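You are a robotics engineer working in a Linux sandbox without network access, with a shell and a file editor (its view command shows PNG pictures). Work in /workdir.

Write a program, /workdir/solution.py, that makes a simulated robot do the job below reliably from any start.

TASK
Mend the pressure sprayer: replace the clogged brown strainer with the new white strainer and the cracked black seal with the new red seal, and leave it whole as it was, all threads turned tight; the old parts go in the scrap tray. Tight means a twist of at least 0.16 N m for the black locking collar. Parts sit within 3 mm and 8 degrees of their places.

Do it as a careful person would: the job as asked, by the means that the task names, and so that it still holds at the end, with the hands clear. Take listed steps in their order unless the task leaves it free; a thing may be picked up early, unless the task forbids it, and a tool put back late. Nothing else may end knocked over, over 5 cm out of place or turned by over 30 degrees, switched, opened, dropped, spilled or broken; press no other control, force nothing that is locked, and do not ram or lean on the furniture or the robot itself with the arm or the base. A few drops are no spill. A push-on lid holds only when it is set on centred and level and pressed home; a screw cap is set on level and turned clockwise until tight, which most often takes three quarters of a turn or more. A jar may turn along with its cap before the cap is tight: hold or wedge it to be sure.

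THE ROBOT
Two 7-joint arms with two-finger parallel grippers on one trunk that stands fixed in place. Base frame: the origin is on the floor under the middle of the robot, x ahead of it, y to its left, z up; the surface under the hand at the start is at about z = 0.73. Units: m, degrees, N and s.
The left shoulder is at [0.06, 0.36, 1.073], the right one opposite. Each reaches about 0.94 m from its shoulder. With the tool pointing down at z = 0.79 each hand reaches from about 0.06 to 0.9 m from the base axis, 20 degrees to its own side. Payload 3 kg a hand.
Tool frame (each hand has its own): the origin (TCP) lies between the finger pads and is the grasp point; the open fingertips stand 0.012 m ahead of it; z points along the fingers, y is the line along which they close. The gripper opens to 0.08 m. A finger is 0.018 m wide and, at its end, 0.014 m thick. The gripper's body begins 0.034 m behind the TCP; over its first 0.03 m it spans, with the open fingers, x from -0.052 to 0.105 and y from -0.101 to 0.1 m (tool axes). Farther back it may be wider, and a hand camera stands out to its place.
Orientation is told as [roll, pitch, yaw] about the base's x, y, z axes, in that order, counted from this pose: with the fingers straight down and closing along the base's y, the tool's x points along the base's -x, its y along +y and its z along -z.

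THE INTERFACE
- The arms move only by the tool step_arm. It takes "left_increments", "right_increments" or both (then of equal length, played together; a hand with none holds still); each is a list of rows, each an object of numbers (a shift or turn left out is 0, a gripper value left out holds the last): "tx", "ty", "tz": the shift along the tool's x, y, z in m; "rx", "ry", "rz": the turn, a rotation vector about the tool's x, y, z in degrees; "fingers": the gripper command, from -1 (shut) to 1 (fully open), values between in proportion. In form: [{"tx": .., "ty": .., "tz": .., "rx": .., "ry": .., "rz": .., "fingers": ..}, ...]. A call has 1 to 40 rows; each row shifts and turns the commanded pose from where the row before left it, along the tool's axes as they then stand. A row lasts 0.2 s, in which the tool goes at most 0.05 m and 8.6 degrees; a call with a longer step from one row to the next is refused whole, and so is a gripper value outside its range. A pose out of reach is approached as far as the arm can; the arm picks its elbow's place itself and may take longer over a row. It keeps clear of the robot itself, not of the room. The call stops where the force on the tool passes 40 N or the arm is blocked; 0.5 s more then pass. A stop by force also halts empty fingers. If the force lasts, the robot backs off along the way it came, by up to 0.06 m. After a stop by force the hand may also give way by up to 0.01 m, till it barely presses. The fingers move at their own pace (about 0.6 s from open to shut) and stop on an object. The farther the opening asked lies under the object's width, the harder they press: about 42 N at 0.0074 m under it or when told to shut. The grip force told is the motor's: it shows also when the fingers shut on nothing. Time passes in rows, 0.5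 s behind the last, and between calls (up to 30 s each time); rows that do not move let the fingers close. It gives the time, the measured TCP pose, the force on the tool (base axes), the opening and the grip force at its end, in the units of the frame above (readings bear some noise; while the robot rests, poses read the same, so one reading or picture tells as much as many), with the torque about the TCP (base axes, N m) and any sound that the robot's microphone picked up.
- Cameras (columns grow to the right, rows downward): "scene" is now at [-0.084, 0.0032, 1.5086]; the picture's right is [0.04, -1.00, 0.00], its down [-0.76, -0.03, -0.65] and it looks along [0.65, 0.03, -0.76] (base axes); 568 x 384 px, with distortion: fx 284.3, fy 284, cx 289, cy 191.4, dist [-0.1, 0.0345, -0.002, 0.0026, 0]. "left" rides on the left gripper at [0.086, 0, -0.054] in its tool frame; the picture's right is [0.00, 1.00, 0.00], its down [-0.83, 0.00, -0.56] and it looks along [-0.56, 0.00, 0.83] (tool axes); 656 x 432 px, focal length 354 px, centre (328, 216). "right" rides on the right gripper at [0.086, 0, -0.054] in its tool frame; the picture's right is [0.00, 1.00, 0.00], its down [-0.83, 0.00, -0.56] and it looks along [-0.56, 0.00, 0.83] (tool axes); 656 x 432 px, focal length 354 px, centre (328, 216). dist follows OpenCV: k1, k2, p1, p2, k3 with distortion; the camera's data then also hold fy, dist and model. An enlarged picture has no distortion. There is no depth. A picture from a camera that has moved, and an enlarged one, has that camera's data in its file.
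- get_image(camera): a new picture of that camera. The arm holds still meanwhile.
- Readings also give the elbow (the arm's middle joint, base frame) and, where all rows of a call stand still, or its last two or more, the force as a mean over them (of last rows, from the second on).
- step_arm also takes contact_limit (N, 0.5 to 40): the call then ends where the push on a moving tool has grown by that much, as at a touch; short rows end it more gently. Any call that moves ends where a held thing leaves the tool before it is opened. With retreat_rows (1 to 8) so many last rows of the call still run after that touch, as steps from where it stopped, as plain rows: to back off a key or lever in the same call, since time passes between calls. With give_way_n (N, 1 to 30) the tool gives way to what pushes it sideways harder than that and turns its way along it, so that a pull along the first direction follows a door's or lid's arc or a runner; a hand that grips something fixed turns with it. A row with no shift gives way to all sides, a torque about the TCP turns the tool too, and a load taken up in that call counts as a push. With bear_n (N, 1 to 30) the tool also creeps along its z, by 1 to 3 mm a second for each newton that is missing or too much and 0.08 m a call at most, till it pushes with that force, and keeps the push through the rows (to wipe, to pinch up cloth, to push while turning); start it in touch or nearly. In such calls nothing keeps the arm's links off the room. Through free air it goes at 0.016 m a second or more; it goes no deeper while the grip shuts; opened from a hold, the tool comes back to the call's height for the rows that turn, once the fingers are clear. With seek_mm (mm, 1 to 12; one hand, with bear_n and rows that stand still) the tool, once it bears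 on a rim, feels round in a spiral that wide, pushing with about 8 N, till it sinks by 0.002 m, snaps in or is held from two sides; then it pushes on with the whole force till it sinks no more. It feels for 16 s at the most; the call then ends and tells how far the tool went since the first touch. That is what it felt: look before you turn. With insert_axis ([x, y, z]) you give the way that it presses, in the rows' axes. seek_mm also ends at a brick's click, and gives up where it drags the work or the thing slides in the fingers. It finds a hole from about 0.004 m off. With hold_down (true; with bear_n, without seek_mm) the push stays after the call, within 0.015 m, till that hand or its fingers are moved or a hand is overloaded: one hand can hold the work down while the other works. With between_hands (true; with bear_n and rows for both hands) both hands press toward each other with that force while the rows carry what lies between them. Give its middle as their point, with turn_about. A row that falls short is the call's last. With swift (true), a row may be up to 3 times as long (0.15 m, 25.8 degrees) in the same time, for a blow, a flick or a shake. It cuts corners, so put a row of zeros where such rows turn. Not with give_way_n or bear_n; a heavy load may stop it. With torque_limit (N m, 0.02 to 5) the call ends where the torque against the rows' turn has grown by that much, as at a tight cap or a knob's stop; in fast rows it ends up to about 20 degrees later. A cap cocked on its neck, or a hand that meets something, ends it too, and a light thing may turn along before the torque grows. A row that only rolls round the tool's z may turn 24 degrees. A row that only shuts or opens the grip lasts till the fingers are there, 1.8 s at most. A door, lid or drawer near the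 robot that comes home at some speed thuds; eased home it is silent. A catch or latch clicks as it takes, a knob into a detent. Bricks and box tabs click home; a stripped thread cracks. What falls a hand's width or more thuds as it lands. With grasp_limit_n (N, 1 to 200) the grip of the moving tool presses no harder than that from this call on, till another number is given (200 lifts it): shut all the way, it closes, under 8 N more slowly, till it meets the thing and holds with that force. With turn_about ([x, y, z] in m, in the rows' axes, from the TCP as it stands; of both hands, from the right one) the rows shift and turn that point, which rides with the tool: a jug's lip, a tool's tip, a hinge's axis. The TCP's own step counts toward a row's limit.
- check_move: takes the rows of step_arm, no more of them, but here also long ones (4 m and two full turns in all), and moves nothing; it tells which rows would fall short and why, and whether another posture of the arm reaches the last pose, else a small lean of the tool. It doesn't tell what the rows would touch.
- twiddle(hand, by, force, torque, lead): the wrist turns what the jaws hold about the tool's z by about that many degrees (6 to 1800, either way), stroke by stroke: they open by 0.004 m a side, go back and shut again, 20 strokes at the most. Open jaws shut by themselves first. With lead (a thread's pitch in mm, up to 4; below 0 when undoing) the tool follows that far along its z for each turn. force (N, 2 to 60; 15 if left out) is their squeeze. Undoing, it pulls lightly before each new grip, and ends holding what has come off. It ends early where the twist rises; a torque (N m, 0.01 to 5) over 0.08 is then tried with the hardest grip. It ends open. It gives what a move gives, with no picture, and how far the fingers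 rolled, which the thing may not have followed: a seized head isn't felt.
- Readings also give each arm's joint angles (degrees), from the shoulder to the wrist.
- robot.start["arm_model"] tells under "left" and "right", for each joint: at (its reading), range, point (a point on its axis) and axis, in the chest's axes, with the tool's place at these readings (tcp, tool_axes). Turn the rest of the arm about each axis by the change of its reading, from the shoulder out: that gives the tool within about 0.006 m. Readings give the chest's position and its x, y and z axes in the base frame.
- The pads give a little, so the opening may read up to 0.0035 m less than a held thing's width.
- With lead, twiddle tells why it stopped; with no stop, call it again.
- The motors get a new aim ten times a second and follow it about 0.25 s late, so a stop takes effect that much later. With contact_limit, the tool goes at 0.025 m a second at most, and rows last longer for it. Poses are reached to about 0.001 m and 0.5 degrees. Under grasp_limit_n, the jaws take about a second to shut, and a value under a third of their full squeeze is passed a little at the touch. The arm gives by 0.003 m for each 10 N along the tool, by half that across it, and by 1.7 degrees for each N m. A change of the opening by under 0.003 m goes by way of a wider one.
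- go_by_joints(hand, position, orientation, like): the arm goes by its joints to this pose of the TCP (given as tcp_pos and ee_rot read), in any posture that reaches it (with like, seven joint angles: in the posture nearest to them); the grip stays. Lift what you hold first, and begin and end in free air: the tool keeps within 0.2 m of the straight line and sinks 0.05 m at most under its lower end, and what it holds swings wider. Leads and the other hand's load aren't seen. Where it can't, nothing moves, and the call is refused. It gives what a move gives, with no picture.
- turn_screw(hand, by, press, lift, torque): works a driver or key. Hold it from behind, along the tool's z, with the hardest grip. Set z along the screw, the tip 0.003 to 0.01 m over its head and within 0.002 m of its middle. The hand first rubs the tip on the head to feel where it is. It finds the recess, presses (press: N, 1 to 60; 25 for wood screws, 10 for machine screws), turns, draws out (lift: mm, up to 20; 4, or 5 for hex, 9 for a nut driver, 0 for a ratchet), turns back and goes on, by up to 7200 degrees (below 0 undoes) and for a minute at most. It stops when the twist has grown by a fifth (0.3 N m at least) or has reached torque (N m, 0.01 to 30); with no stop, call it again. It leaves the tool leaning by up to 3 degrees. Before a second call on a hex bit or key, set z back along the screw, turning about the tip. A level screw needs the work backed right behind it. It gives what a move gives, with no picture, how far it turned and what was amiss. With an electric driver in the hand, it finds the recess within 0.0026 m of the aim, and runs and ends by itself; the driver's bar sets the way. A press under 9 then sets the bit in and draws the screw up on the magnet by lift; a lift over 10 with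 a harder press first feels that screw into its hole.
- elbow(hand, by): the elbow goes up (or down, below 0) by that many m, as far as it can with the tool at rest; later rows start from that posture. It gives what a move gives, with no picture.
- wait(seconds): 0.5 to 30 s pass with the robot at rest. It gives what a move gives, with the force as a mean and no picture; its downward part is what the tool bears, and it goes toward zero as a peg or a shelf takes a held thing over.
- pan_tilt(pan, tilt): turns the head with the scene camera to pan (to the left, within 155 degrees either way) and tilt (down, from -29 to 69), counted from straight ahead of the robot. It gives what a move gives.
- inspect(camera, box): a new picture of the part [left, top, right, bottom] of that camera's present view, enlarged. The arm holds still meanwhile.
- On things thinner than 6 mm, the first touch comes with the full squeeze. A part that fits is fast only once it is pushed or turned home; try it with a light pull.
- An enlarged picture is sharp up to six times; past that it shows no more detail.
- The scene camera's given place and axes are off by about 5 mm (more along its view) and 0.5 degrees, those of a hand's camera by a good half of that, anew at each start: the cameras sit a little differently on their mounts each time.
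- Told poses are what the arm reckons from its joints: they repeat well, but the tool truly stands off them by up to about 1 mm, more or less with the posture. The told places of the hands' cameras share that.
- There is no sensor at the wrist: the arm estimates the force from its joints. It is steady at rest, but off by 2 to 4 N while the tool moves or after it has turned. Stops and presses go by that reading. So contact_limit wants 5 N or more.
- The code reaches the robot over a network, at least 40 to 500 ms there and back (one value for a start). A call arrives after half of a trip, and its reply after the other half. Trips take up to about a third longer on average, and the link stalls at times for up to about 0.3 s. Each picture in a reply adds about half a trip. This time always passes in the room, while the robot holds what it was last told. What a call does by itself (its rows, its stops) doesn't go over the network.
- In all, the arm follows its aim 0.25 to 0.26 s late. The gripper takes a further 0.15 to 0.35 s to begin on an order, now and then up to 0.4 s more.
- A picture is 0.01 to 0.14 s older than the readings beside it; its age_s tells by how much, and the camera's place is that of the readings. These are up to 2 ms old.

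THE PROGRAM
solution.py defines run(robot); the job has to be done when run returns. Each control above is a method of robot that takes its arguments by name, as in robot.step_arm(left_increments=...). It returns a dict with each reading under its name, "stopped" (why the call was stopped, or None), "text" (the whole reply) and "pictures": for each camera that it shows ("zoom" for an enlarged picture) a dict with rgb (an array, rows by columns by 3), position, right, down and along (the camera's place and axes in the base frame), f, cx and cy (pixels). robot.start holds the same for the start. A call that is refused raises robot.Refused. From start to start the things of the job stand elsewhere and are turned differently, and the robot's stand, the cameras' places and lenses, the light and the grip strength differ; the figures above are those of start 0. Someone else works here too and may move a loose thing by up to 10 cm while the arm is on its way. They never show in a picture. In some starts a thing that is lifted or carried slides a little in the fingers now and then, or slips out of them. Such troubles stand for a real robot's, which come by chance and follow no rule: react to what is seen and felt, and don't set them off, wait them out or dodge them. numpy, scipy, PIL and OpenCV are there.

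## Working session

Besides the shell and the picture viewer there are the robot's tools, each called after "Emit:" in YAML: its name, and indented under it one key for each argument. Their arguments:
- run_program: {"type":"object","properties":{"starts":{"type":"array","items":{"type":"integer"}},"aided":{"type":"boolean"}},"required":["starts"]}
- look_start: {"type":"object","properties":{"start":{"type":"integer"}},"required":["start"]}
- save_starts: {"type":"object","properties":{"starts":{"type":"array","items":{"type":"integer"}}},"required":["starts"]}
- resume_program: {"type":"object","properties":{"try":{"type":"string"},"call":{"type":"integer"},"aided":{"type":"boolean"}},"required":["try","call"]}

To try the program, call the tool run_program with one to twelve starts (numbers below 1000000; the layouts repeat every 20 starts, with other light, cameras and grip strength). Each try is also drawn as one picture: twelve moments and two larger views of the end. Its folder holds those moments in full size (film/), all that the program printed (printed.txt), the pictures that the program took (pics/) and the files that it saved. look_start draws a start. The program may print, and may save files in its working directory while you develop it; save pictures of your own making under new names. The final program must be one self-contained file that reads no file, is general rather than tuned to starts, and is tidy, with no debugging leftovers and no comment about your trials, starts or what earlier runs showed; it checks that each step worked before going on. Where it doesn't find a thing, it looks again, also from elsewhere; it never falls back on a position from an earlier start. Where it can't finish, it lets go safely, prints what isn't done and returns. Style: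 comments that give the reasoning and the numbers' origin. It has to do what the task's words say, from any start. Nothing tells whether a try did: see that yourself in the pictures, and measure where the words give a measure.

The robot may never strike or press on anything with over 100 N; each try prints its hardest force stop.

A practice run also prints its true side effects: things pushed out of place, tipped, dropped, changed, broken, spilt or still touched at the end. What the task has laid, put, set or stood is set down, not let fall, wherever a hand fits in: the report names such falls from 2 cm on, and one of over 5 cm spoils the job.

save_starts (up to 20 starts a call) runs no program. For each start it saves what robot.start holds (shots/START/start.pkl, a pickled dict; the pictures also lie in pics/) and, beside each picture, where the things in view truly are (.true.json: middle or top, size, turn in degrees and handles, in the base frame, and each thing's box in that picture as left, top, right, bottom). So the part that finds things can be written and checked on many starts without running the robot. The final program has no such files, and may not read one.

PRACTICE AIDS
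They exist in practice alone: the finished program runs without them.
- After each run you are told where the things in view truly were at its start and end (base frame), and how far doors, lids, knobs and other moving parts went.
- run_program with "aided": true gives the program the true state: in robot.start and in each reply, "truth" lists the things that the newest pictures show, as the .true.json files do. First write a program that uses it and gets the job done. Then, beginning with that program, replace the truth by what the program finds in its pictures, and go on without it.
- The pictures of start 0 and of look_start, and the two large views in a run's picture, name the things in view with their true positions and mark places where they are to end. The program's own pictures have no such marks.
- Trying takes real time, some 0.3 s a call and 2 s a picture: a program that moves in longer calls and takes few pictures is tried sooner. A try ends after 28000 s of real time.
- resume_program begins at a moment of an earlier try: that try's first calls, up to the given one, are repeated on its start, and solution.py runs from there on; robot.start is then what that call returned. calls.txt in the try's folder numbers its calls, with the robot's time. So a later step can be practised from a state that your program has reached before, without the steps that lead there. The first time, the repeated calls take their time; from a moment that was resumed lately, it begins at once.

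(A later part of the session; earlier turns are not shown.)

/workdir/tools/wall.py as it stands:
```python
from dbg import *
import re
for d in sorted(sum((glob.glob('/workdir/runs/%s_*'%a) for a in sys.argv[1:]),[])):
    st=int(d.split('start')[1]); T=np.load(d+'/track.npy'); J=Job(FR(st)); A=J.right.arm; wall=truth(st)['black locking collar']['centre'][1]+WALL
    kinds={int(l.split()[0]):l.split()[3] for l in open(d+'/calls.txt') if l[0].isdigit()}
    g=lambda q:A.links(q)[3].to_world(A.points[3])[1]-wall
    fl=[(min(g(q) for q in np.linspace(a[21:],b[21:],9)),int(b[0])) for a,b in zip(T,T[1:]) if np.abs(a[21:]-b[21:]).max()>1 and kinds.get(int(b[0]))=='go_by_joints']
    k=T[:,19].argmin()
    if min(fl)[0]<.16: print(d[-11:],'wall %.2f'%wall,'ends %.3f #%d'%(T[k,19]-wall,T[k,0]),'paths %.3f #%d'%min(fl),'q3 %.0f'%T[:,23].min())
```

Emit:
run_program:
  starts: [221,176,177,178,179,180,181,182,183,184,185,187]

```text
start 221: the program ran to its end; ended at 663 s after 436 calls; force stops 0; side effects: none; picture: runs/036_start221/film.png
truly, at the start (base frame, m): new white strainer middle [0.547, 0.069, 0.78], turned -125.0 degrees; new red seal middle [0.53, -0.194, 0.744], turned -56.0 degrees; yellow-handled air pump middle [0.455, 0.09, 0.917], turned -90.0 degrees; black locking collar middle [0.455, 0.09, 0.922], turned -90.0 degrees; scrap tray top [0.383, -0.115, 0.742], turned -90.0 degrees; white spray button middle [0.562, -0.305, 0.839], slid to -0.0 (shut 0.0, open 0.005); white spray head middle [0.562, -0.305, 0.807], turned 70.0 degrees; pink spray button middle [0.632, -0.332, 0.837], slid to -0.0 (shut 0.0, open 0.005); pink spray head middle [0.632, -0.332, 0.805], turned -140.0 degrees; purple spray button middle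 [0.689, -0.323, 0.837], slid to -0.0 (shut 0.0, open 0.005); purple spray head middle [0.689, -0.323, 0.805], turned -30.0 degrees; white-topped spray bottle middle [0.562, -0.305, 0.777], turned 70.0 degrees; blue spray button middle [0.57, 0.5, 0.837], slid to -0.0 (shut 0.0, open 0.005); pressure sprayer tank middle [0.455, 0.097, 0.826], turned -90.0 degrees; dip tube of the white head middle [0.562, -0.301, 0.756], turned to -0.1 degrees (shut -32.0, open 32.0); flip lid of the solution bottle middle [0.794, -0.339, 0.893], turned to -0.0 degrees (shut 0.0, open 150.0)
truly, at the end (base frame, m): new white strainer middle [0.455, 0.09, 0.881], turned 23.0 degrees; yellow-handled air pump middle [0.455, 0.089, 0.917], turned 19.0 degrees; black locking collar middle [0.455, 0.09, 0.922], turned 5.0 degrees; clogged brown strainer middle [0.383, -0.066, 0.784], turned -134.0 degrees; cracked black seal middle [0.384, -0.124, 0.748], turned 156.0 degrees; scrap tray top [0.383, -0.115, 0.742], turned -90.0 degrees; white spray button middle [0.562, -0.305, 0.839], slid to -0.0 (shut 0.0, open 0.005); white spray head middle [0.562, -0.305, 0.807], turned 70.0 degrees; blue spray button middle [0.57, 0.5, 0.837], slid to -0.0 (shut 0.0, open 0.005); blue spray head middle [0.57, 0.5, 0.805], turned 0.0 degrees; white suction hose middle [0.378, 0.465, 0.734]; pink spray button middle [0.632, -0.332, 0.837], slid to -0.0 (shut 0.0, open 0.005)
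truly, parts that move: white spray button slides from 0 (shut) to 5 (open) mm: -0 at the start, -0 to -0 on the way, -0 at the end; pink spray button slides from 0 (shut) to 5 (open) mm: -0 at the start, -0 to -0 on the way, -0 at the end; purple spray button slides from 0 (shut) to 5 (open) mm: -0 at the start, -0 to -0 on the way, -0 at the end; blue spray button slides from 0 (shut) to 5 (open) mm: -0 at the start, -0 to -0 on the way, -0 at the end; dip tube of the white head turns from -32 (shut) to 32 (open) degrees: -0.1 at the start, -0.1 to -0.1 on the way, -0.1 at the end; flip lid of the solution bottle turns from 0 (shut) to 150 (open) degrees: -0 at the start, -0 to -0 on the way, -0 at the end; green spray button slides from 0 (shut) to 5 (open) mm: -0 at the start, -0 to -0 on the way, -0 at the end; dip tube of the pink head turns from -32 (shut) to 32 (open) degrees: -0.1 at the start, -0.1 to -0.1 on the way, -0.1 at the end
Setback: the pump slipped out of the fingers.
The sprayer is mended and the old parts are in the scrap tray.

start 176: the program ran to its end; ended at 772 s after 427 calls; force stops 0; side effects: none; picture: runs/036_start176/film.png
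truly, at the start (base frame, m): new white strainer middle [0.534, -0.001, 0.78], turned 164.0 degrees; new red seal middle [0.529, -0.107, 0.744], turned -80.0 degrees; yellow-handled air pump middle [0.405, 0.14, 0.917], turned -90.0 degrees; black locking collar middle [0.405, 0.14, 0.922], turned -90.0 degrees; scrap tray top [0.356, -0.066, 0.742], turned 91.0 degrees; white spray button middle [0.513, -0.255, 0.839], slid to -0.0 (shut 0.0, open 0.005); white spray head middle [0.513, -0.255, 0.807], turned 70.0 degrees; pink spray button middle [0.582, -0.281, 0.837], slid to -0.0 (shut 0.0, open 0.005); blue spray button middle [0.52, 0.55, 0.837], slid to -0.0 (shut 0.0, open 0.005); blue spray head middle [0.52, 0.55, 0.805], turned 0.0 degrees; pink spray head middle [0.582, -0.281, 0.805], turned -140.0 degrees; purple spray button middle [0.639, -0.273, 0.837], slid to -0.0 (shut 0.0, open 0.005); green spray button middle [0.63, 0.57, 0.839], slid to -0.0 (shut 0.0, open 0.005); pressure sprayer tank middle [0.405, 0.147, 0.826], turned -90.0 degrees; green spray head middle [0.63, 0.57, 0.807], turned -120.0 degrees; purple spray head middle [0.639, -0.273, 0.805], turned -30.0 degrees
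truly, at the end (base frame, m): new white strainer middle [0.404, 0.14, 0.881], turned -147.0 degrees; yellow-handled air pump middle [0.405, 0.141, 0.917], turned -17.0 degrees; black locking collar middle [0.405, 0.14, 0.922], turned 6.0 degrees; clogged brown strainer middle [0.336, -0.027, 0.784], turned -149.0 degrees; cracked black seal middle [0.358, -0.076, 0.748], turned 154.0 degrees; scrap tray top [0.356, -0.066, 0.742], turned 91.0 degrees; white spray button middle [0.513, -0.255, 0.839], slid to -0.0 (shut 0.0, open 0.005); white spray head middle [0.513, -0.255, 0.807], turned 70.0 degrees; blue spray button middle [0.52, 0.55, 0.837], slid to -0.0 (shut 0.0, open 0.005); pink spray button middle [0.582, -0.281, 0.837], slid to -0.0 (shut 0.0, open 0.005); pressure sprayer tank middle [0.405, 0.148, 0.826], turned -90.0 degrees; blue spray head middle [0.52, 0.55, 0.805], turned 0.0 degrees; pink spray head middle [0.582, -0.281, 0.805], turned -140.0 degrees
truly, parts that move: white spray button slides from 0 (shut) to 5 (open) mm: -0 at the start, -0 to -0 on the way, -0 at the end; pink spray button slides from 0 (shut) to 5 (open) mm: -0 at the start, -0 to -0 on the way, -0 at the end; blue spray button slides from 0 (shut) to 5 (open) mm: -0 at the start, -0 to -0 on the way, -0 at the end; purple spray button slides from 0 (shut) to 5 (open) mm: -0 at the start, -0 to -0 on the way, -0 at the end; green spray button slides from 0 (shut) to 5 (open) mm: -0 at the start, -0 to -0 on the way, -0 at the end; flip lid of the solution bottle turns from 0 (shut) to 150 (open) degrees: -0 at the start, -0 to -0 on the way, -0 at the end; dip tube of the white head turns from -32 (shut) to 32 (open) degrees: -0.1 at the start, -0.1 to -0.1 on the way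, -0.1 at the end; dip tube of the pink head turns from -32 (shut) to 32 (open) degrees: -0.1 at the start, -0.1 to -0.1 on the way, -0.1 at the end
The sprayer is mended and the old parts are in the scrap tray.

start 177: the program ran to its end; ended at 710 s after 486 calls; force stops 0; side effects: none; picture: runs/036_start177/film.png
truly, at the start (base frame, m): new white strainer middle [0.432, -0.052, 0.78], turned 88.0 degrees; new red seal middle [0.537, -0.139, 0.744], turned 90.0 degrees; yellow-handled air pump middle [0.405, 0.14, 0.917], turned -90.0 degrees; black locking collar middle [0.405, 0.14, 0.922], turned -90.0 degrees; scrap tray top [0.333, -0.065, 0.742], turned -90.0 degrees; flip lid of the solution bottle middle [0.744, -0.289, 0.893], turned to -0.0 degrees (shut 0.0, open 150.0); teal cap middle [0.744, -0.289, 0.883], turned 160.0 degrees; purple spray button middle [0.639, -0.273, 0.837], slid to -0.0 (shut 0.0, open 0.005); purple spray head middle [0.639, -0.273, 0.805], turned -30.0 degrees; pink spray head middle [0.582, -0.282, 0.805], turned -140.0 degrees; white spray head middle [0.512, -0.255, 0.807], turned 70.0 degrees; pressure sprayer leaflet middle [0.72, 0.047, 0.863], turned -87.0 degrees; solution bottle middle [0.744, -0.289, 0.808], turned 160.0 degrees; purple-topped spray bottle middle [0.639, -0.273, 0.776], turned -30.0 degrees; pink-topped spray bottle middle [0.582, -0.282, 0.776], turned -140.0 degrees; dip tube of the purple head middle [0.635, -0.274, 0.756], turned to -0.1 degrees (shut -32.0, open 32.0)
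truly, at the end (base frame, m): new white strainer middle [0.405, 0.14, 0.881], turned 61.0 degrees; new red seal middle [0.405, 0.14, 0.926], turned 101.0 degrees; yellow-handled air pump middle [0.405, 0.14, 0.917], turned -10.0 degrees; black locking collar middle [0.405, 0.14, 0.922], turned -2.0 degrees; clogged brown strainer middle [0.333, -0.017, 0.784], turned -134.0 degrees; cracked black seal middle [0.333, -0.075, 0.748], turned -86.0 degrees; scrap tray top [0.333, -0.065, 0.742], turned -90.0 degrees; white spray button middle [0.512, -0.255, 0.839], slid to -0.0 (shut 0.0, open 0.005); white spray head middle [0.512, -0.255, 0.807], turned 70.0 degrees; blue spray button middle [0.52, 0.55, 0.837], slid to -0.0 (shut 0.0, open 0.005); pink spray button middle [0.582, -0.282, 0.837], slid to -0.0 (shut 0.0, open 0.005); pressure sprayer tank middle [0.405, 0.148, 0.826], turned -90.0 degrees; blue spray head middle [0.52, 0.55, 0.805], turned 0.0 degrees; pink spray head middle [0.582, -0.282, 0.805], turned -140.0 degrees
truly, parts that move: flip lid of the solution bottle turns from 0 (shut) to 150 (open) degrees: -0 at the start, -0 to -0 on the way, -0 at the end; purple spray button slides from 0 (shut) to 5 (open) mm: -0 at the start, -0 to -0 on the way, -0 at the end; dip tube of the purple head turns from -32 (shut) to 32 (open) degrees: -0.1 at the start, -0.1 to -0.1 on the way, -0.1 at the end; blue spray button slides from 0 (shut) to 5 (open) mm: -0 at the start, -0 to -0 on the way, -0 at the end; white spray button slides from 0 (shut) to 5 (open) mm: -0 at the start, -0 to -0 on the way, -0 at the end; pink spray button slides from 0 (shut) to 5 (open) mm: -0 at the start, -0 to -0 on the way, -0 at the end; green spray button slides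 from 0 (shut) to 5 (open) mm: -0 at the start, -0 to -0 on the way, -0 at the end; dip tube of the white head turns from -32 (shut) to 32 (open) degrees: -0.1 at the start, -0.1 to -0.1 on the way, -0.1 at the end
Setback: the collar slipped out of the fingers.
The sprayer is mended and the old parts are in the scrap tray.

start 178: the program ran to its end; ended at 773 s after 516 calls; force stops 0; side effects: none; picture: runs/036_start178/film.png
truly, at the start (base frame, m): new white strainer middle [0.5, 0.008, 0.78], turned -12.0 degrees; new red seal middle [0.482, -0.186, 0.74], turned 162.0 degrees; yellow-handled air pump middle [0.405, 0.14, 0.917], turned -90.0 degrees; black locking collar middle [0.405, 0.14, 0.922], turned -90.0 degrees; scrap tray top [0.333, -0.065, 0.742], turned -90.0 degrees; flip lid of the solution bottle middle [0.744, -0.289, 0.893], turned to -0.0 degrees (shut 0.0, open 150.0); teal cap middle [0.744, -0.289, 0.883], turned 160.0 degrees; purple spray button middle [0.639, -0.273, 0.837], slid to -0.0 (shut 0.0, open 0.005); pink spray button middle [0.582, -0.282, 0.837], slid to -0.0 (shut 0.0, open 0.005); purple spray head middle [0.639, -0.273, 0.805], turned -30.0 degrees; pink spray head middle [0.582, -0.282, 0.805], turned -140.0 degrees; white spray head middle [0.512, -0.255, 0.807], turned 70.0 degrees; solution bottle middle [0.744, -0.289, 0.808], turned 160.0 degrees; purple-topped spray bottle middle [0.639, -0.273, 0.776], turned -30.0 degrees; pink-topped spray bottle middle [0.582, -0.282, 0.776], turned -140.0 degrees; dip tube of the purple head middle [0.635, -0.274, 0.756], turned to -0.1 degrees (shut -32.0, open 32.0)
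truly, at the end (base frame, m): new white strainer middle [0.405, 0.139, 0.881], turned 34.0 degrees; yellow-handled air pump middle [0.405, 0.14, 0.917], turned -23.0 degrees; black locking collar middle [0.405, 0.14, 0.922], turned 4.0 degrees; clogged brown strainer middle [0.333, -0.016, 0.784], turned -134.0 degrees; cracked black seal middle [0.333, -0.074, 0.748], turned 154.0 degrees; scrap tray top [0.333, -0.065, 0.742], turned -90.0 degrees; white spray button middle [0.512, -0.255, 0.839], slid to -0.0 (shut 0.0, open 0.005); white spray head middle [0.512, -0.255, 0.807], turned 70.0 degrees; blue spray button middle [0.52, 0.55, 0.837], slid to -0.0 (shut 0.0, open 0.005); pink spray button middle [0.582, -0.282, 0.837], slid to -0.0 (shut 0.0, open 0.005); pressure sprayer tank middle [0.405, 0.147, 0.826], turned -90.0 degrees; blue spray head middle [0.52, 0.55, 0.805], turned 0.0 degrees; pink spray head middle [0.582, -0.282, 0.805], turned -140.0 degrees; white-topped spray bottle middle [0.512, -0.255, 0.777], turned 70.0 degrees
truly, parts that move: flip lid of the solution bottle turns from 0 (shut) to 150 (open) degrees: -0 at the start, -0 to -0 on the way, -0 at the end; purple spray button slides from 0 (shut) to 5 (open) mm: -0 at the start, -0 to -0 on the way, -0 at the end; pink spray button slides from 0 (shut) to 5 (open) mm: -0 at the start, -0 to -0 on the way, -0 at the end; dip tube of the purple head turns from -32 (shut) to 32 (open) degrees: -0.1 at the start, -0.1 to -0.1 on the way, -0.1 at the end; blue spray button slides from 0 (shut) to 5 (open) mm: -0 at the start, -0 to -0 on the way, -0 at the end; white spray button slides from 0 (shut) to 5 (open) mm: -0 at the start, -0 to -0 on the way, -0 at the end; green spray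 button slides from 0 (shut) to 5 (open) mm: -0 at the start, -0 to -0 on the way, -0 at the end; dip tube of the white head turns from -32 (shut) to 32 (open) degrees: -0.1 at the start, -0.1 to -0.1 on the way, -0.1 at the end
Setback: the new seal slipped out of the fingers.
The sprayer is mended and the old parts are in the scrap tray.

start 179: the program ran to its end; ended at 608 s after 430 calls; force stops 0; side effects: none; picture: runs/036_start179/film.png
truly, at the start (base frame, m): new white strainer middle [0.607, 0.065, 0.78], turned -75.0 degrees; new red seal middle [0.615, -0.182, 0.741], turned -180.0 degrees; yellow-handled air pump middle [0.505, 0.14, 0.917], turned -90.0 degrees; black locking collar middle [0.505, 0.14, 0.922], turned -90.0 degrees; scrap tray top [0.433, -0.065, 0.742], turned -90.0 degrees; pressure sprayer tank middle [0.505, 0.147, 0.826], turned -90.0 degrees; white spray button middle [0.612, -0.255, 0.839], slid to -0.0 (shut 0.0, open 0.005); white spray head middle [0.612, -0.255, 0.807], turned 70.0 degrees; pink spray button middle [0.682, -0.282, 0.837], slid to -0.0 (shut 0.0, open 0.005); pink spray head middle [0.682, -0.282, 0.805], turned -140.0 degrees; purple spray button middle [0.739, -0.273, 0.837], slid to -0.0 (shut 0.0, open 0.005); purple spray head middle [0.739, -0.273, 0.805], turned -30.0 degrees; flip lid of the solution bottle middle [0.844, -0.289, 0.893], turned to -0.0 degrees (shut 0.0, open 150.0); teal cap middle [0.844, -0.289, 0.883], turned 160.0 degrees; sprayer repair board middle [0.495, 0.14, 0.756], turned -90.0 degrees; white-topped spray bottle middle [0.612, -0.255, 0.777], turned 70.0 degrees
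truly, at the end (base frame, m): new white strainer middle [0.505, 0.139, 0.881], turned 69.0 degrees; new red seal middle [0.505, 0.139, 0.926], turned -55.0 degrees; yellow-handled air pump middle [0.505, 0.139, 0.917], turned -78.0 degrees; black locking collar middle [0.505, 0.14, 0.922], turned 0.0 degrees; clogged brown strainer middle [0.432, -0.016, 0.784], turned -149.0 degrees; cracked black seal middle [0.434, -0.074, 0.748], turned 147.0 degrees; scrap tray top [0.433, -0.065, 0.742], turned -90.0 degrees; white spray button middle [0.612, -0.255, 0.839], slid to -0.0 (shut 0.0, open 0.005)
truly, parts that move: white spray button slides from 0 (shut) to 5 (open) mm: -0 at the start, -0 to -0 on the way, -0 at the end; pink spray button slides from 0 (shut) to 5 (open) mm: -0 at the start, -0 to -0 on the way, -0 at the end; purple spray button slides from 0 (shut) to 5 (open) mm: -0 at the start, -0 to -0 on the way, -0 at the end; flip lid of the solution bottle turns from 0 (shut) to 150 (open) degrees: -0 at the start, -0 to -0 on the way, -0 at the end; blue spray button slides from 0 (shut) to 5 (open) mm: -0 at the start, -0 to -0 on the way, -0 at the end; green spray button slides from 0 (shut) to 5 (open) mm: -0 at the start, -0 to -0 on the way, -0 at the end; dip tube of the white head turns from -32 (shut) to 32 (open) degrees: -0.1 at the start, -0.1 to -0.1 on the way, -0.1 at the end; dip tube of the pink head turns from -32 (shut) to 32 (open) degrees: -0.1 at the start, -0.1 to -0.1 on the way, -0.1 at the end
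The sprayer is mended and the old parts are in the scrap tray.

start 180: the program ran to its end; ended at 653 s after 432 calls; force stops 0; side effects: none; picture: runs/036_start180/film.png
truly, at the start (base frame, m): new white strainer middle [0.665, -0.042, 0.78], turned 158.0 degrees; new red seal middle [0.627, -0.21, 0.744], turned -49.0 degrees; yellow-handled air pump middle [0.555, 0.09, 0.917], turned -90.0 degrees; black locking collar middle [0.555, 0.09, 0.922], turned -90.0 degrees; scrap tray top [0.483, -0.115, 0.742], turned -90.0 degrees; white spray button middle [0.662, -0.305, 0.839], slid to -0.0 (shut 0.0, open 0.005); white spray head middle [0.662, -0.305, 0.807], turned 70.0 degrees; pink spray button middle [0.732, -0.332, 0.837], slid to -0.0 (shut 0.0, open 0.005); pressure sprayer tank middle [0.555, 0.097, 0.826], turned -90.0 degrees; pink spray head middle [0.732, -0.332, 0.805], turned -140.0 degrees; purple spray button middle [0.789, -0.323, 0.837], slid to -0.0 (shut 0.0, open 0.005); white-topped spray bottle middle [0.662, -0.305, 0.777], turned 70.0 degrees; purple spray head middle [0.789, -0.323, 0.805], turned -30.0 degrees; dip tube of the white head middle [0.662, -0.301, 0.756], turned to -0.1 degrees (shut -32.0, open 32.0); pink-topped spray bottle middle [0.732, -0.332, 0.776], turned -140.0 degrees; flip lid of the solution bottle middle [0.894, -0.339, 0.893], turned to -0.0 degrees (shut 0.0, open 150.0)
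truly, at the end (base frame, m): new white strainer middle [0.555, 0.09, 0.881], turned 107.0 degrees; new red seal middle [0.555, 0.089, 0.926], turned -79.0 degrees; yellow-handled air pump middle [0.555, 0.089, 0.917], turned -26.0 degrees; black locking collar middle [0.555, 0.09, 0.922], turned 7.0 degrees; clogged brown strainer middle [0.483, -0.067, 0.784], turned -148.0 degrees; cracked black seal middle [0.484, -0.125, 0.748], turned 151.0 degrees; scrap tray top [0.483, -0.115, 0.742], turned -90.0 degrees
truly, parts that move: white spray button slides from 0 (shut) to 5 (open) mm: -0 at the start, -0 to -0 on the way, -0 at the end; pink spray button slides from 0 (shut) to 5 (open) mm: -0 at the start, -0 to -0 on the way, -0 at the end; purple spray button slides from 0 (shut) to 5 (open) mm: -0 at the start, -0 to -0 on the way, -0 at the end; dip tube of the white head turns from -32 (shut) to 32 (open) degrees: -0.1 at the start, -0.1 to -0.1 on the way, -0.1 at the end; flip lid of the solution bottle turns from 0 (shut) to 150 (open) degrees: -0 at the start, -0 to -0 on the way, -0 at the end; blue spray button slides from 0 (shut) to 5 (open) mm: -0 at the start, -0 to -0 on the way, -0 at the end; green spray button slides from 0 (shut) to 5 (open) mm: -0 at the start, -0 to -0 on the way, -0 at the end; dip tube of the pink head turns from -32 (shut) to 32 (open) degrees: -0.1 at the start, -0.1 to -0.1 on the way, -0.1 at the end
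The sprayer is mended and the old parts are in the scrap tray.

start 181: the program ran to its end; ended at 782 s after 494 calls; force stops 0; side effects: none; picture: runs/036_start181/film.png
truly, at the start (base frame, m): new white strainer middle [0.547, 0.069, 0.78], turned -125.0 degrees; new red seal middle [0.53, -0.194, 0.744], turned -56.0 degrees; yellow-handled air pump middle [0.455, 0.09, 0.917], turned -90.0 degrees; black locking collar middle [0.455, 0.09, 0.922], turned -90.0 degrees; scrap tray top [0.383, -0.115, 0.742], turned -90.0 degrees; white spray button middle [0.563, -0.305, 0.839], slid to -0.0 (shut 0.0, open 0.005); pink spray button middle [0.632, -0.331, 0.837], slid to -0.0 (shut 0.0, open 0.005); white spray head middle [0.563, -0.305, 0.807], turned 70.0 degrees; purple spray button middle [0.689, -0.323, 0.837], slid to -0.0 (shut 0.0, open 0.005); pink spray head middle [0.632, -0.331, 0.805], turned -140.0 degrees; purple spray head middle [0.689, -0.323, 0.805], turned -30.0 degrees; flip lid of the solution bottle middle [0.794, -0.338, 0.893], turned to -0.0 degrees (shut 0.0, open 150.0); teal cap middle [0.794, -0.339, 0.883], turned 160.0 degrees; white-topped spray bottle middle [0.563, -0.305, 0.777], turned 70.0 degrees; pink-topped spray bottle middle [0.632, -0.331, 0.776], turned -140.0 degrees; purple-topped spray bottle middle [0.689, -0.323, 0.776], turned -30.0 degrees
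truly, at the end (base frame, m): new white strainer middle [0.455, 0.09, 0.881], turned 25.0 degrees; new red seal middle [0.455, 0.09, 0.926], turned -72.0 degrees; yellow-handled air pump middle [0.455, 0.089, 0.917], turned -26.0 degrees; black locking collar middle [0.455, 0.09, 0.922], turned 48.0 degrees; clogged brown strainer middle [0.363, -0.072, 0.784], turned -149.0 degrees; cracked black seal middle [0.383, -0.126, 0.748], turned 154.0 degrees; scrap tray top [0.383, -0.115, 0.742], turned -90.0 degrees; white spray button middle [0.563, -0.305, 0.839], slid to -0.0 (shut 0.0, open 0.005); white spray head middle [0.563, -0.305, 0.807], turned 70.0 degrees; blue spray button middle [0.57, 0.5, 0.837], slid to -0.0 (shut 0.0, open 0.005); blue spray head middle [0.57, 0.5, 0.805], turned 0.0 degrees; white suction hose middle [0.378, 0.465, 0.734]; pink spray button middle [0.632, -0.331, 0.837], slid to -0.0 (shut 0.0, open 0.005)
truly, parts that move: white spray button slides from 0 (shut) to 5 (open) mm: -0 at the start, -0 to -0 on the way, -0 at the end; pink spray button slides from 0 (shut) to 5 (open) mm: -0 at the start, -0 to -0 on the way, -0 at the end; purple spray button slides from 0 (shut) to 5 (open) mm: -0 at the start, -0 to -0 on the way, -0 at the end; flip lid of the solution bottle turns from 0 (shut) to 150 (open) degrees: -0 at the start, -0 to -0 on the way, -0 at the end; blue spray button slides from 0 (shut) to 5 (open) mm: -0 at the start, -0 to -0 on the way, -0 at the end; green spray button slides from 0 (shut) to 5 (open) mm: -0 at the start, -0 to -0 on the way, -0 at the end; dip tube of the white head turns from -32 (shut) to 32 (open) degrees: -0.1 at the start, -0.1 to -0.1 on the way, -0.1 at the end; dip tube of the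 purple head turns from -32 (shut) to 32 (open) degrees: -0.1 at the start, -0.1 to -0.1 on the way, -0.1 at the end
Setback: the collar slipped out of the fingers.
The sprayer is mended and the old parts are in the scrap tray.

start 182: the program ran to its end; ended at 682 s after 426 calls; force stops 0; side effects: none; picture: runs/036_start182/film.png
truly, at the start (base frame, m): new white strainer middle [0.558, -0.068, 0.78], turned 123.0 degrees; new red seal middle [0.578, -0.187, 0.738], turned -105.0 degrees; yellow-handled air pump middle [0.455, 0.14, 0.917], turned -90.0 degrees; black locking collar middle [0.455, 0.14, 0.922], turned -90.0 degrees; scrap tray top [0.383, -0.065, 0.742], turned -90.0 degrees; white spray button middle [0.563, -0.255, 0.839], slid to -0.0 (shut 0.0, open 0.005); white spray head middle [0.563, -0.255, 0.807], turned 70.0 degrees; pink spray button middle [0.632, -0.281, 0.837], slid to -0.0 (shut 0.0, open 0.005); pink spray head middle [0.632, -0.281, 0.805], turned -140.0 degrees; purple spray button middle [0.689, -0.273, 0.837], slid to -0.0 (shut 0.0, open 0.005); white-topped spray bottle middle [0.563, -0.255, 0.777], turned 70.0 degrees; purple spray head middle [0.689, -0.273, 0.805], turned -30.0 degrees; dip tube of the white head middle [0.562, -0.251, 0.756], turned to -0.1 degrees (shut -32.0, open 32.0); flip lid of the solution bottle middle [0.794, -0.288, 0.893], turned to -0.0 degrees (shut 0.0, open 150.0); pink-topped spray bottle middle [0.632, -0.281, 0.776], turned -140.0 degrees; teal cap middle [0.794, -0.289, 0.883], turned 160.0 degrees
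truly, at the end (base frame, m): new white strainer middle [0.455, 0.14, 0.881], turned 89.0 degrees; new red seal middle [0.454, 0.14, 0.926], turned -175.0 degrees; yellow-handled air pump middle [0.454, 0.14, 0.917], turned -13.0 degrees; black locking collar middle [0.455, 0.14, 0.922], turned 1.0 degrees; clogged brown strainer middle [0.403, -0.024, 0.784], turned -148.0 degrees; cracked black seal middle [0.383, -0.075, 0.748], turned 151.0 degrees; scrap tray top [0.383, -0.065, 0.742], turned -90.0 degrees; white spray button middle [0.563, -0.255, 0.839], slid to -0.0 (shut 0.0, open 0.005); white spray head middle [0.563, -0.255, 0.807], turned 70.0 degrees; pressure sprayer tank middle [0.455, 0.147, 0.826], turned -91.0 degrees; blue spray button middle [0.57, 0.55, 0.837], slid to -0.0 (shut 0.0, open 0.005)
truly, parts that move: white spray button slides from 0 (shut) to 5 (open) mm: -0 at the start, -0 to -0 on the way, -0 at the end; pink spray button slides from 0 (shut) to 5 (open) mm: -0 at the start, -0 to -0 on the way, -0 at the end; purple spray button slides from 0 (shut) to 5 (open) mm: -0 at the start, -0 to -0 on the way, -0 at the end; dip tube of the white head turns from -32 (shut) to 32 (open) degrees: -0.1 at the start, -0.1 to -0.1 on the way, -0.1 at the end; flip lid of the solution bottle turns from 0 (shut) to 150 (open) degrees: -0 at the start, -0 to -0 on the way, -0 at the end; blue spray button slides from 0 (shut) to 5 (open) mm: -0 at the start, -0 to -0 on the way, -0 at the end; green spray button slides from 0 (shut) to 5 (open) mm: -0 at the start, -0 to -0 on the way, -0 at the end; dip tube of the pink head turns from -32 (shut) to 32 (open) degrees: -0.1 at the start, -0.1 to -0.1 on the way, -0.1 at the end
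The sprayer is mended and the old parts are in the scrap tray.

start 183: the program ran to its end; ended at 638 s after 429 calls; force stops 0; side effects: none; picture: runs/036_start183/film.png
truly, at the start (base frame, m): new white strainer middle [0.548, -0.106, 0.78], turned -74.0 degrees; new red seal middle [0.643, -0.042, 0.744], turned 76.0 degrees; yellow-handled air pump middle [0.505, 0.14, 0.917], turned -90.0 degrees; black locking collar middle [0.505, 0.14, 0.922], turned -90.0 degrees; scrap tray top [0.433, -0.065, 0.742], turned -90.0 degrees; white spray button middle [0.612, -0.255, 0.839], slid to -0.0 (shut 0.0, open 0.005); pink spray button middle [0.682, -0.282, 0.837], slid to -0.0 (shut 0.0, open 0.005); white spray head middle [0.612, -0.255, 0.807], turned 70.0 degrees; pressure sprayer tank middle [0.505, 0.147, 0.826], turned -90.0 degrees; purple spray button middle [0.739, -0.273, 0.837], slid to -0.0 (shut 0.0, open 0.005); pink spray head middle [0.682, -0.282, 0.805], turned -140.0 degrees; flip lid of the solution bottle middle [0.844, -0.289, 0.893], turned to -0.0 degrees (shut 0.0, open 150.0); teal cap middle [0.844, -0.289, 0.883], turned 160.0 degrees; purple spray head middle [0.739, -0.273, 0.805], turned -30.0 degrees; blue spray button middle [0.62, 0.55, 0.837], slid to -0.0 (shut 0.0, open 0.005); white-topped spray bottle middle [0.612, -0.255, 0.777], turned 70.0 degrees
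truly, at the end (base frame, m): new white strainer middle [0.505, 0.14, 0.881], turned -95.0 degrees; new red seal middle [0.505, 0.14, 0.926], turned 115.0 degrees; yellow-handled air pump middle [0.505, 0.139, 0.917], turned -12.0 degrees; black locking collar middle [0.505, 0.14, 0.922], turned 18.0 degrees; clogged brown strainer middle [0.412, -0.026, 0.784], turned -149.0 degrees; cracked black seal middle [0.434, -0.076, 0.748], turned 147.0 degrees; scrap tray top [0.433, -0.065, 0.742], turned -90.0 degrees; white spray button middle [0.612, -0.255, 0.839], slid to -0.0 (shut 0.0, open 0.005)
truly, parts that move: white spray button slides from 0 (shut) to 5 (open) mm: -0 at the start, -0 to -0 on the way, -0 at the end; pink spray button slides from 0 (shut) to 5 (open) mm: -0 at the start, -0 to -0 on the way, -0 at the end; purple spray button slides from 0 (shut) to 5 (open) mm: -0 at the start, -0 to -0 on the way, -0 at the end; flip lid of the solution bottle turns from 0 (shut) to 150 (open) degrees: -0 at the start, -0 to -0 on the way, -0 at the end; blue spray button slides from 0 (shut) to 5 (open) mm: -0 at the start, -0 to -0 on the way, -0 at the end; green spray button slides from 0 (shut) to 5 (open) mm: -0 at the start, -0 to -0 on the way, -0 at the end; dip tube of the white head turns from -32 (shut) to 32 (open) degrees: -0.1 at the start, -0.1 to -0.1 on the way, -0.1 at the end; dip tube of the purple head turns from -32 (shut) to 32 (open) degrees: -0.1 at the start, -0.1 to -0.1 on the way, -0.1 at the end
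Setback: the collar slipped out of the fingers.
The sprayer is mended and the old parts are in the scrap tray.

start 184: the program ran to its end; ended at 593 s after 425 calls; force stops 0; side effects: none; picture: runs/036_start184/film.png
truly, at the start (base frame, m): new white strainer middle [0.605, 0.015, 0.78], turned -43.0 degrees; new red seal middle [0.559, -0.075, 0.744], turned -45.0 degrees; yellow-handled air pump middle [0.505, 0.14, 0.917], turned -90.0 degrees; black locking collar middle [0.505, 0.14, 0.922], turned -90.0 degrees; scrap tray top [0.433, -0.065, 0.742], turned -90.0 degrees; white spray button middle [0.613, -0.255, 0.839], slid to -0.0 (shut 0.0, open 0.005); white spray head middle [0.613, -0.255, 0.807], turned 70.0 degrees; pink spray button middle [0.682, -0.281, 0.837], slid to -0.0 (shut 0.0, open 0.005); pink spray head middle [0.682, -0.281, 0.805], turned -140.0 degrees; purple spray button middle [0.739, -0.273, 0.837], slid to -0.0 (shut 0.0, open 0.005); white-topped spray bottle middle [0.613, -0.255, 0.777], turned 70.0 degrees; purple spray head middle [0.739, -0.273, 0.805], turned -30.0 degrees; dip tube of the white head middle [0.612, -0.251, 0.756], turned to -0.1 degrees (shut -32.0, open 32.0); pink-topped spray bottle middle [0.682, -0.281, 0.776], turned -140.0 degrees; blue spray button middle [0.62, 0.55, 0.837], slid to -0.0 (shut 0.0, open 0.005); flip lid of the solution bottle middle [0.844, -0.288, 0.893], turned to -0.0 degrees (shut 0.0, open 150.0)
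truly, at the end (base frame, m): new white strainer middle [0.505, 0.14, 0.881], turned 118.0 degrees; yellow-handled air pump middle [0.505, 0.14, 0.917], turned -11.0 degrees; black locking collar middle [0.505, 0.14, 0.922], turned 8.0 degrees; clogged brown strainer middle [0.432, -0.017, 0.784], turned -149.0 degrees; cracked black seal middle [0.433, -0.074, 0.748], turned 148.0 degrees; scrap tray top [0.433, -0.065, 0.742], turned -90.0 degrees; white spray button middle [0.613, -0.255, 0.839], slid to -0.0 (shut 0.0, open 0.005)
truly, parts that move: white spray button slides from 0 (shut) to 5 (open) mm: -0 at the start, -0 to -0 on the way, -0 at the end; pink spray button slides from 0 (shut) to 5 (open) mm: -0 at the start, -0 to -0 on the way, -0 at the end; purple spray button slides from 0 (shut) to 5 (open) mm: -0 at the start, -0 to -0 on the way, -0 at the end; dip tube of the white head turns from -32 (shut) to 32 (open) degrees: -0.1 at the start, -0.1 to -0.1 on the way, -0.1 at the end; blue spray button slides from 0 (shut) to 5 (open) mm: -0 at the start, -0 to -0 on the way, -0 at the end; flip lid of the solution bottle turns from 0 (shut) to 150 (open) degrees: -0 at the start, -0 to -0 on the way, -0 at the end; green spray button slides from 0 (shut) to 5 (open) mm: -0 at the start, -0 to -0 on the way, -0 at the end; dip tube of the green head turns from -32 (shut) to 32 (open) degrees: -0.1 at the start, -0.1 to -0.1 on the way, -0.1 at the end
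The sprayer is mended and the old parts are in the scrap tray.

start 185: the program ran to its end; ended at 742 s after 432 calls; force stops 0; side effects: none; picture: runs/036_start185/film.png
truly, at the start (base frame, m): new white strainer middle [0.511, -0.173, 0.78], turned -143.0 degrees; new red seal middle [0.587, -0.031, 0.744], turned 75.0 degrees; yellow-handled air pump middle [0.455, 0.04, 0.917], turned -90.0 degrees; black locking collar middle [0.455, 0.04, 0.922], turned -90.0 degrees; scrap tray top [0.383, -0.165, 0.742], turned -90.0 degrees; blue spray button middle [0.57, 0.45, 0.837], slid to -0.0 (shut 0.0, open 0.005); white spray button middle [0.563, -0.355, 0.839], slid to -0.0 (shut 0.0, open 0.005); blue spray head middle [0.57, 0.45, 0.805], turned 0.0 degrees; white spray head middle [0.563, -0.355, 0.807], turned 70.0 degrees; green spray button middle [0.68, 0.47, 0.839], slid to -0.0 (shut 0.0, open 0.005); pink spray button middle [0.632, -0.381, 0.837], slid to -0.0 (shut 0.0, open 0.005); green spray head middle [0.68, 0.47, 0.807], turned -120.0 degrees; pressure sprayer tank middle [0.455, 0.047, 0.826], turned -90.0 degrees; purple spray button middle [0.689, -0.373, 0.837], slid to -0.0 (shut 0.0, open 0.005); pink spray head middle [0.632, -0.381, 0.805], turned -140.0 degrees; flip lid of the solution bottle middle [0.794, -0.388, 0.893], turned to -0.0 degrees (shut 0.0, open 150.0)
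truly, at the end (base frame, m): new red seal middle [0.455, 0.041, 0.926], turned 105.0 degrees; yellow-handled air pump middle [0.454, 0.041, 0.917], turned -31.0 degrees; black locking collar middle [0.455, 0.04, 0.922], turned -6.0 degrees; clogged brown strainer middle [0.384, -0.115, 0.784], turned -134.0 degrees; cracked black seal middle [0.383, -0.175, 0.748], turned 161.0 degrees; scrap tray top [0.383, -0.165, 0.742], turned -90.0 degrees; white spray button middle [0.563, -0.355, 0.839], slid to -0.0 (shut 0.0, open 0.005); blue spray button middle [0.57, 0.45, 0.837], slid to -0.0 (shut 0.0, open 0.005); white spray head middle [0.563, -0.355, 0.807], turned 70.0 degrees; blue spray head middle [0.57, 0.45, 0.805], turned 0.0 degrees; white suction hose middle [0.378, 0.415, 0.734]; pink spray button middle [0.632, -0.381, 0.837], slid to -0.0 (shut 0.0, open 0.005); white suction hose middle [0.378, 0.493, 0.734]
truly, parts that move: blue spray button slides from 0 (shut) to 5 (open) mm: -0 at the start, -0 to -0 on the way, -0 at the end; white spray button slides from 0 (shut) to 5 (open) mm: -0 at the start, -0 to -0 on the way, -0 at the end; green spray button slides from 0 (shut) to 5 (open) mm: -0 at the start, -0 to -0 on the way, -0 at the end; pink spray button slides from 0 (shut) to 5 (open) mm: -0 at the start, -0 to -0 on the way, -0 at the end; purple spray button slides from 0 (shut) to 5 (open) mm: -0 at the start, -0 to -0 on the way, -0 at the end; flip lid of the solution bottle turns from 0 (shut) to 150 (open) degrees: -0 at the start, -0 to -0 on the way, -0 at the end; dip tube of the white head turns from -32 (shut) to 32 (open) degrees: -0.1 at the start, -0.1 to -0.1 on the way, -0.1 at the end; dip tube of the green head turns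 from -32 (shut) to 32 (open) degrees: -0.1 at the start, -0.1 to -0.1 on the way, -0.1 at the end
The sprayer is mended and the old parts are in the scrap tray.

start 187: the program ran to its end; ended at 729 s after 451 calls; force stops 0; side effects: none; picture: runs/036_start187/film.png
truly, at the start (base frame, m): new white strainer middle [0.708, -0.218, 0.751], turned -145.0 degrees; new red seal middle [0.604, -0.132, 0.744], turned 47.0 degrees; yellow-handled air pump middle [0.555, 0.14, 0.917], turned -90.0 degrees; black locking collar middle [0.555, 0.14, 0.922], turned -90.0 degrees; scrap tray top [0.483, -0.065, 0.742], turned -90.0 degrees; white spray button middle [0.662, -0.255, 0.839], slid to -0.0 (shut 0.0, open 0.005); white spray head middle [0.662, -0.255, 0.807], turned 69.0 degrees; pink spray button middle [0.734, -0.286, 0.837], slid to -0.0 (shut 0.0, open 0.005); pink spray head middle [0.734, -0.286, 0.805], turned -144.0 degrees; purple spray button middle [0.789, -0.273, 0.837], slid to -0.0 (shut 0.0, open 0.005); purple spray head middle [0.789, -0.273, 0.805], turned -30.0 degrees; flip lid of the solution bottle middle [0.894, -0.288, 0.893], turned to -0.0 degrees (shut 0.0, open 150.0); white-topped spray bottle middle [0.662, -0.255, 0.777], turned 69.0 degrees; teal cap middle [0.894, -0.289, 0.883], turned 160.0 degrees; dip tube of the white head middle [0.662, -0.251, 0.756], turned to -0.1 degrees (shut -32.0, open 32.0); pink-topped spray bottle middle [0.734, -0.286, 0.776], turned -144.0 degrees
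truly, at the end (base frame, m): new white strainer middle [0.555, 0.141, 0.881], turned -32.0 degrees; new red seal middle [0.555, 0.141, 0.926], turned 70.0 degrees; yellow-handled air pump middle [0.556, 0.141, 0.917], turned -12.0 degrees; black locking collar middle [0.555, 0.14, 0.922], turned 9.0 degrees; clogged brown strainer middle [0.464, -0.025, 0.784], turned -148.0 degrees; cracked black seal middle [0.483, -0.075, 0.748], turned 146.0 degrees; scrap tray top [0.483, -0.065, 0.742], turned -90.0 degrees
truly, parts that move: white spray button slides from 0 (shut) to 5 (open) mm: -0 at the start, -0 to -0 on the way, -0 at the end; pink spray button slides from 0 (shut) to 5 (open) mm: -0 at the start, -0 to -0 on the way, -0 at the end; purple spray button slides from 0 (shut) to 5 (open) mm: -0 at the start, -0 to -0 on the way, -0 at the end; flip lid of the solution bottle turns from 0 (shut) to 150 (open) degrees: -0 at the start, -0 to -0 on the way, -0 at the end; dip tube of the white head turns from -32 (shut) to 32 (open) degrees: -0.1 at the start, -0.1 to -0.1 on the way, -0.1 at the end; blue spray button slides from 0 (shut) to 5 (open) mm: -0 at the start, -0 to -0 on the way, -0 at the end; green spray button slides from 0 (shut) to 5 (open) mm: -0 at the start, -0 to -0 on the way, -0 at the end; dip tube of the pink head turns from -32 (shut) to 32 (open) degrees: -0 at the start, -0 to -0 on the way, -0 at the end
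The sprayer is mended and the old parts are in the scrap tray.
```

```bash
cd /workdir; cp -r src /tmp/src_036; grep -h "turn_collar" runs/036_start181/log.txt | tail -5 | cut -c1-120;  grep -h "turn_collar" runs/036_start183/log.txt | tail -3 | cut -c1-120; cat dev/drop.py; ./py tools/wall.py 36 | tail -3
```

```text
#448 710s    turn_collar -270.00 turned -270.11 M -0.12 F [2.0 -4.9 -7.3]
#455 726s    turn_collar -270.00 turned -269.67 M 0.03 F [4.1 -5.0 -6.4]
#462 740s    turn_collar -45.00 turned -45.08 M -0.03 F [2.3 0.7 -1.0]
#469 751s    turn_collar -45.00 turned -44.48 M 0.15 F [1.5 -1.2 -3.7]
#476 760s    turn_collar -45.00 turned -3.76 M -0.02 F [0.3 2.0 -3.0]
#397 600s    turn_collar -45.00 turned -45.04 M -0.20 F [-0.6 -0.6 -0.6]
#404 611s    turn_collar -45.00 turned -44.28 M 0.35 F [-2.9 -0.3 -1.8]
#411 619s    turn_collar -45.00 turned -4.18 M 0.10 F [-0.9 1.2 0.2]


DROP_P=0.4; TRIES=6
def INJECT(spy):
    rng=np.random.default_rng(int(spy.start['pictures']['scene']['rgb'].sum())); S=dict(left=None,done=set())
    _hold=Hand.hold
    def hold(self,part,pose):
        _hold(self,part,pose); key=(part.name,apart(pose.foot,JOB.bench.neck.foot)<.02 and not part.brought or part.name.startswith('old'))
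        S['left']=None
        if key not in S['done'] and rng.random()<DROP_P: S['left']=int(rng.integers(4,20))
        S['done'].add(key)
    Hand.hold=hold
    _play=Hand.play
    def play(self,rows,**o):
        if self.part and S['left'] is not None and not o and rows and 'tx' in rows[0]:
            if len(rows)>=S['left']:
                k=S['left']; S['left']=None
                _play(self,rows[:k]); log('DROP',self.part.name,((self.pose@self.grip).foot-JOB.bench.board.foot)/MM)
                _play(self,[{'fingers':2*(self.width+.005)/.08-1}]); _play(self,[{'fingers':-1}]); self.stopped='the held thing left the tool'; return False
            S['left']-=len(rows)
        return _play(self,rows,**o)
    Hand.play=play
```

```bash
cd /workdir; sed -e 's/DROP_P=0.4; TRIES=6/DROP_P={"old seal":1.0,"new seal":0.5}; TRIES=6/; s/rng.random()<DROP_P/rng.random()<DROP_P.get(part.name,0)/; s/rng.integers(4,20)/rng.integers(4,24)/' dev/drop.py > dev/dropseal.py; ./mk dev/dropseal.py
```

```text
2213 /workdir/solution.py
```

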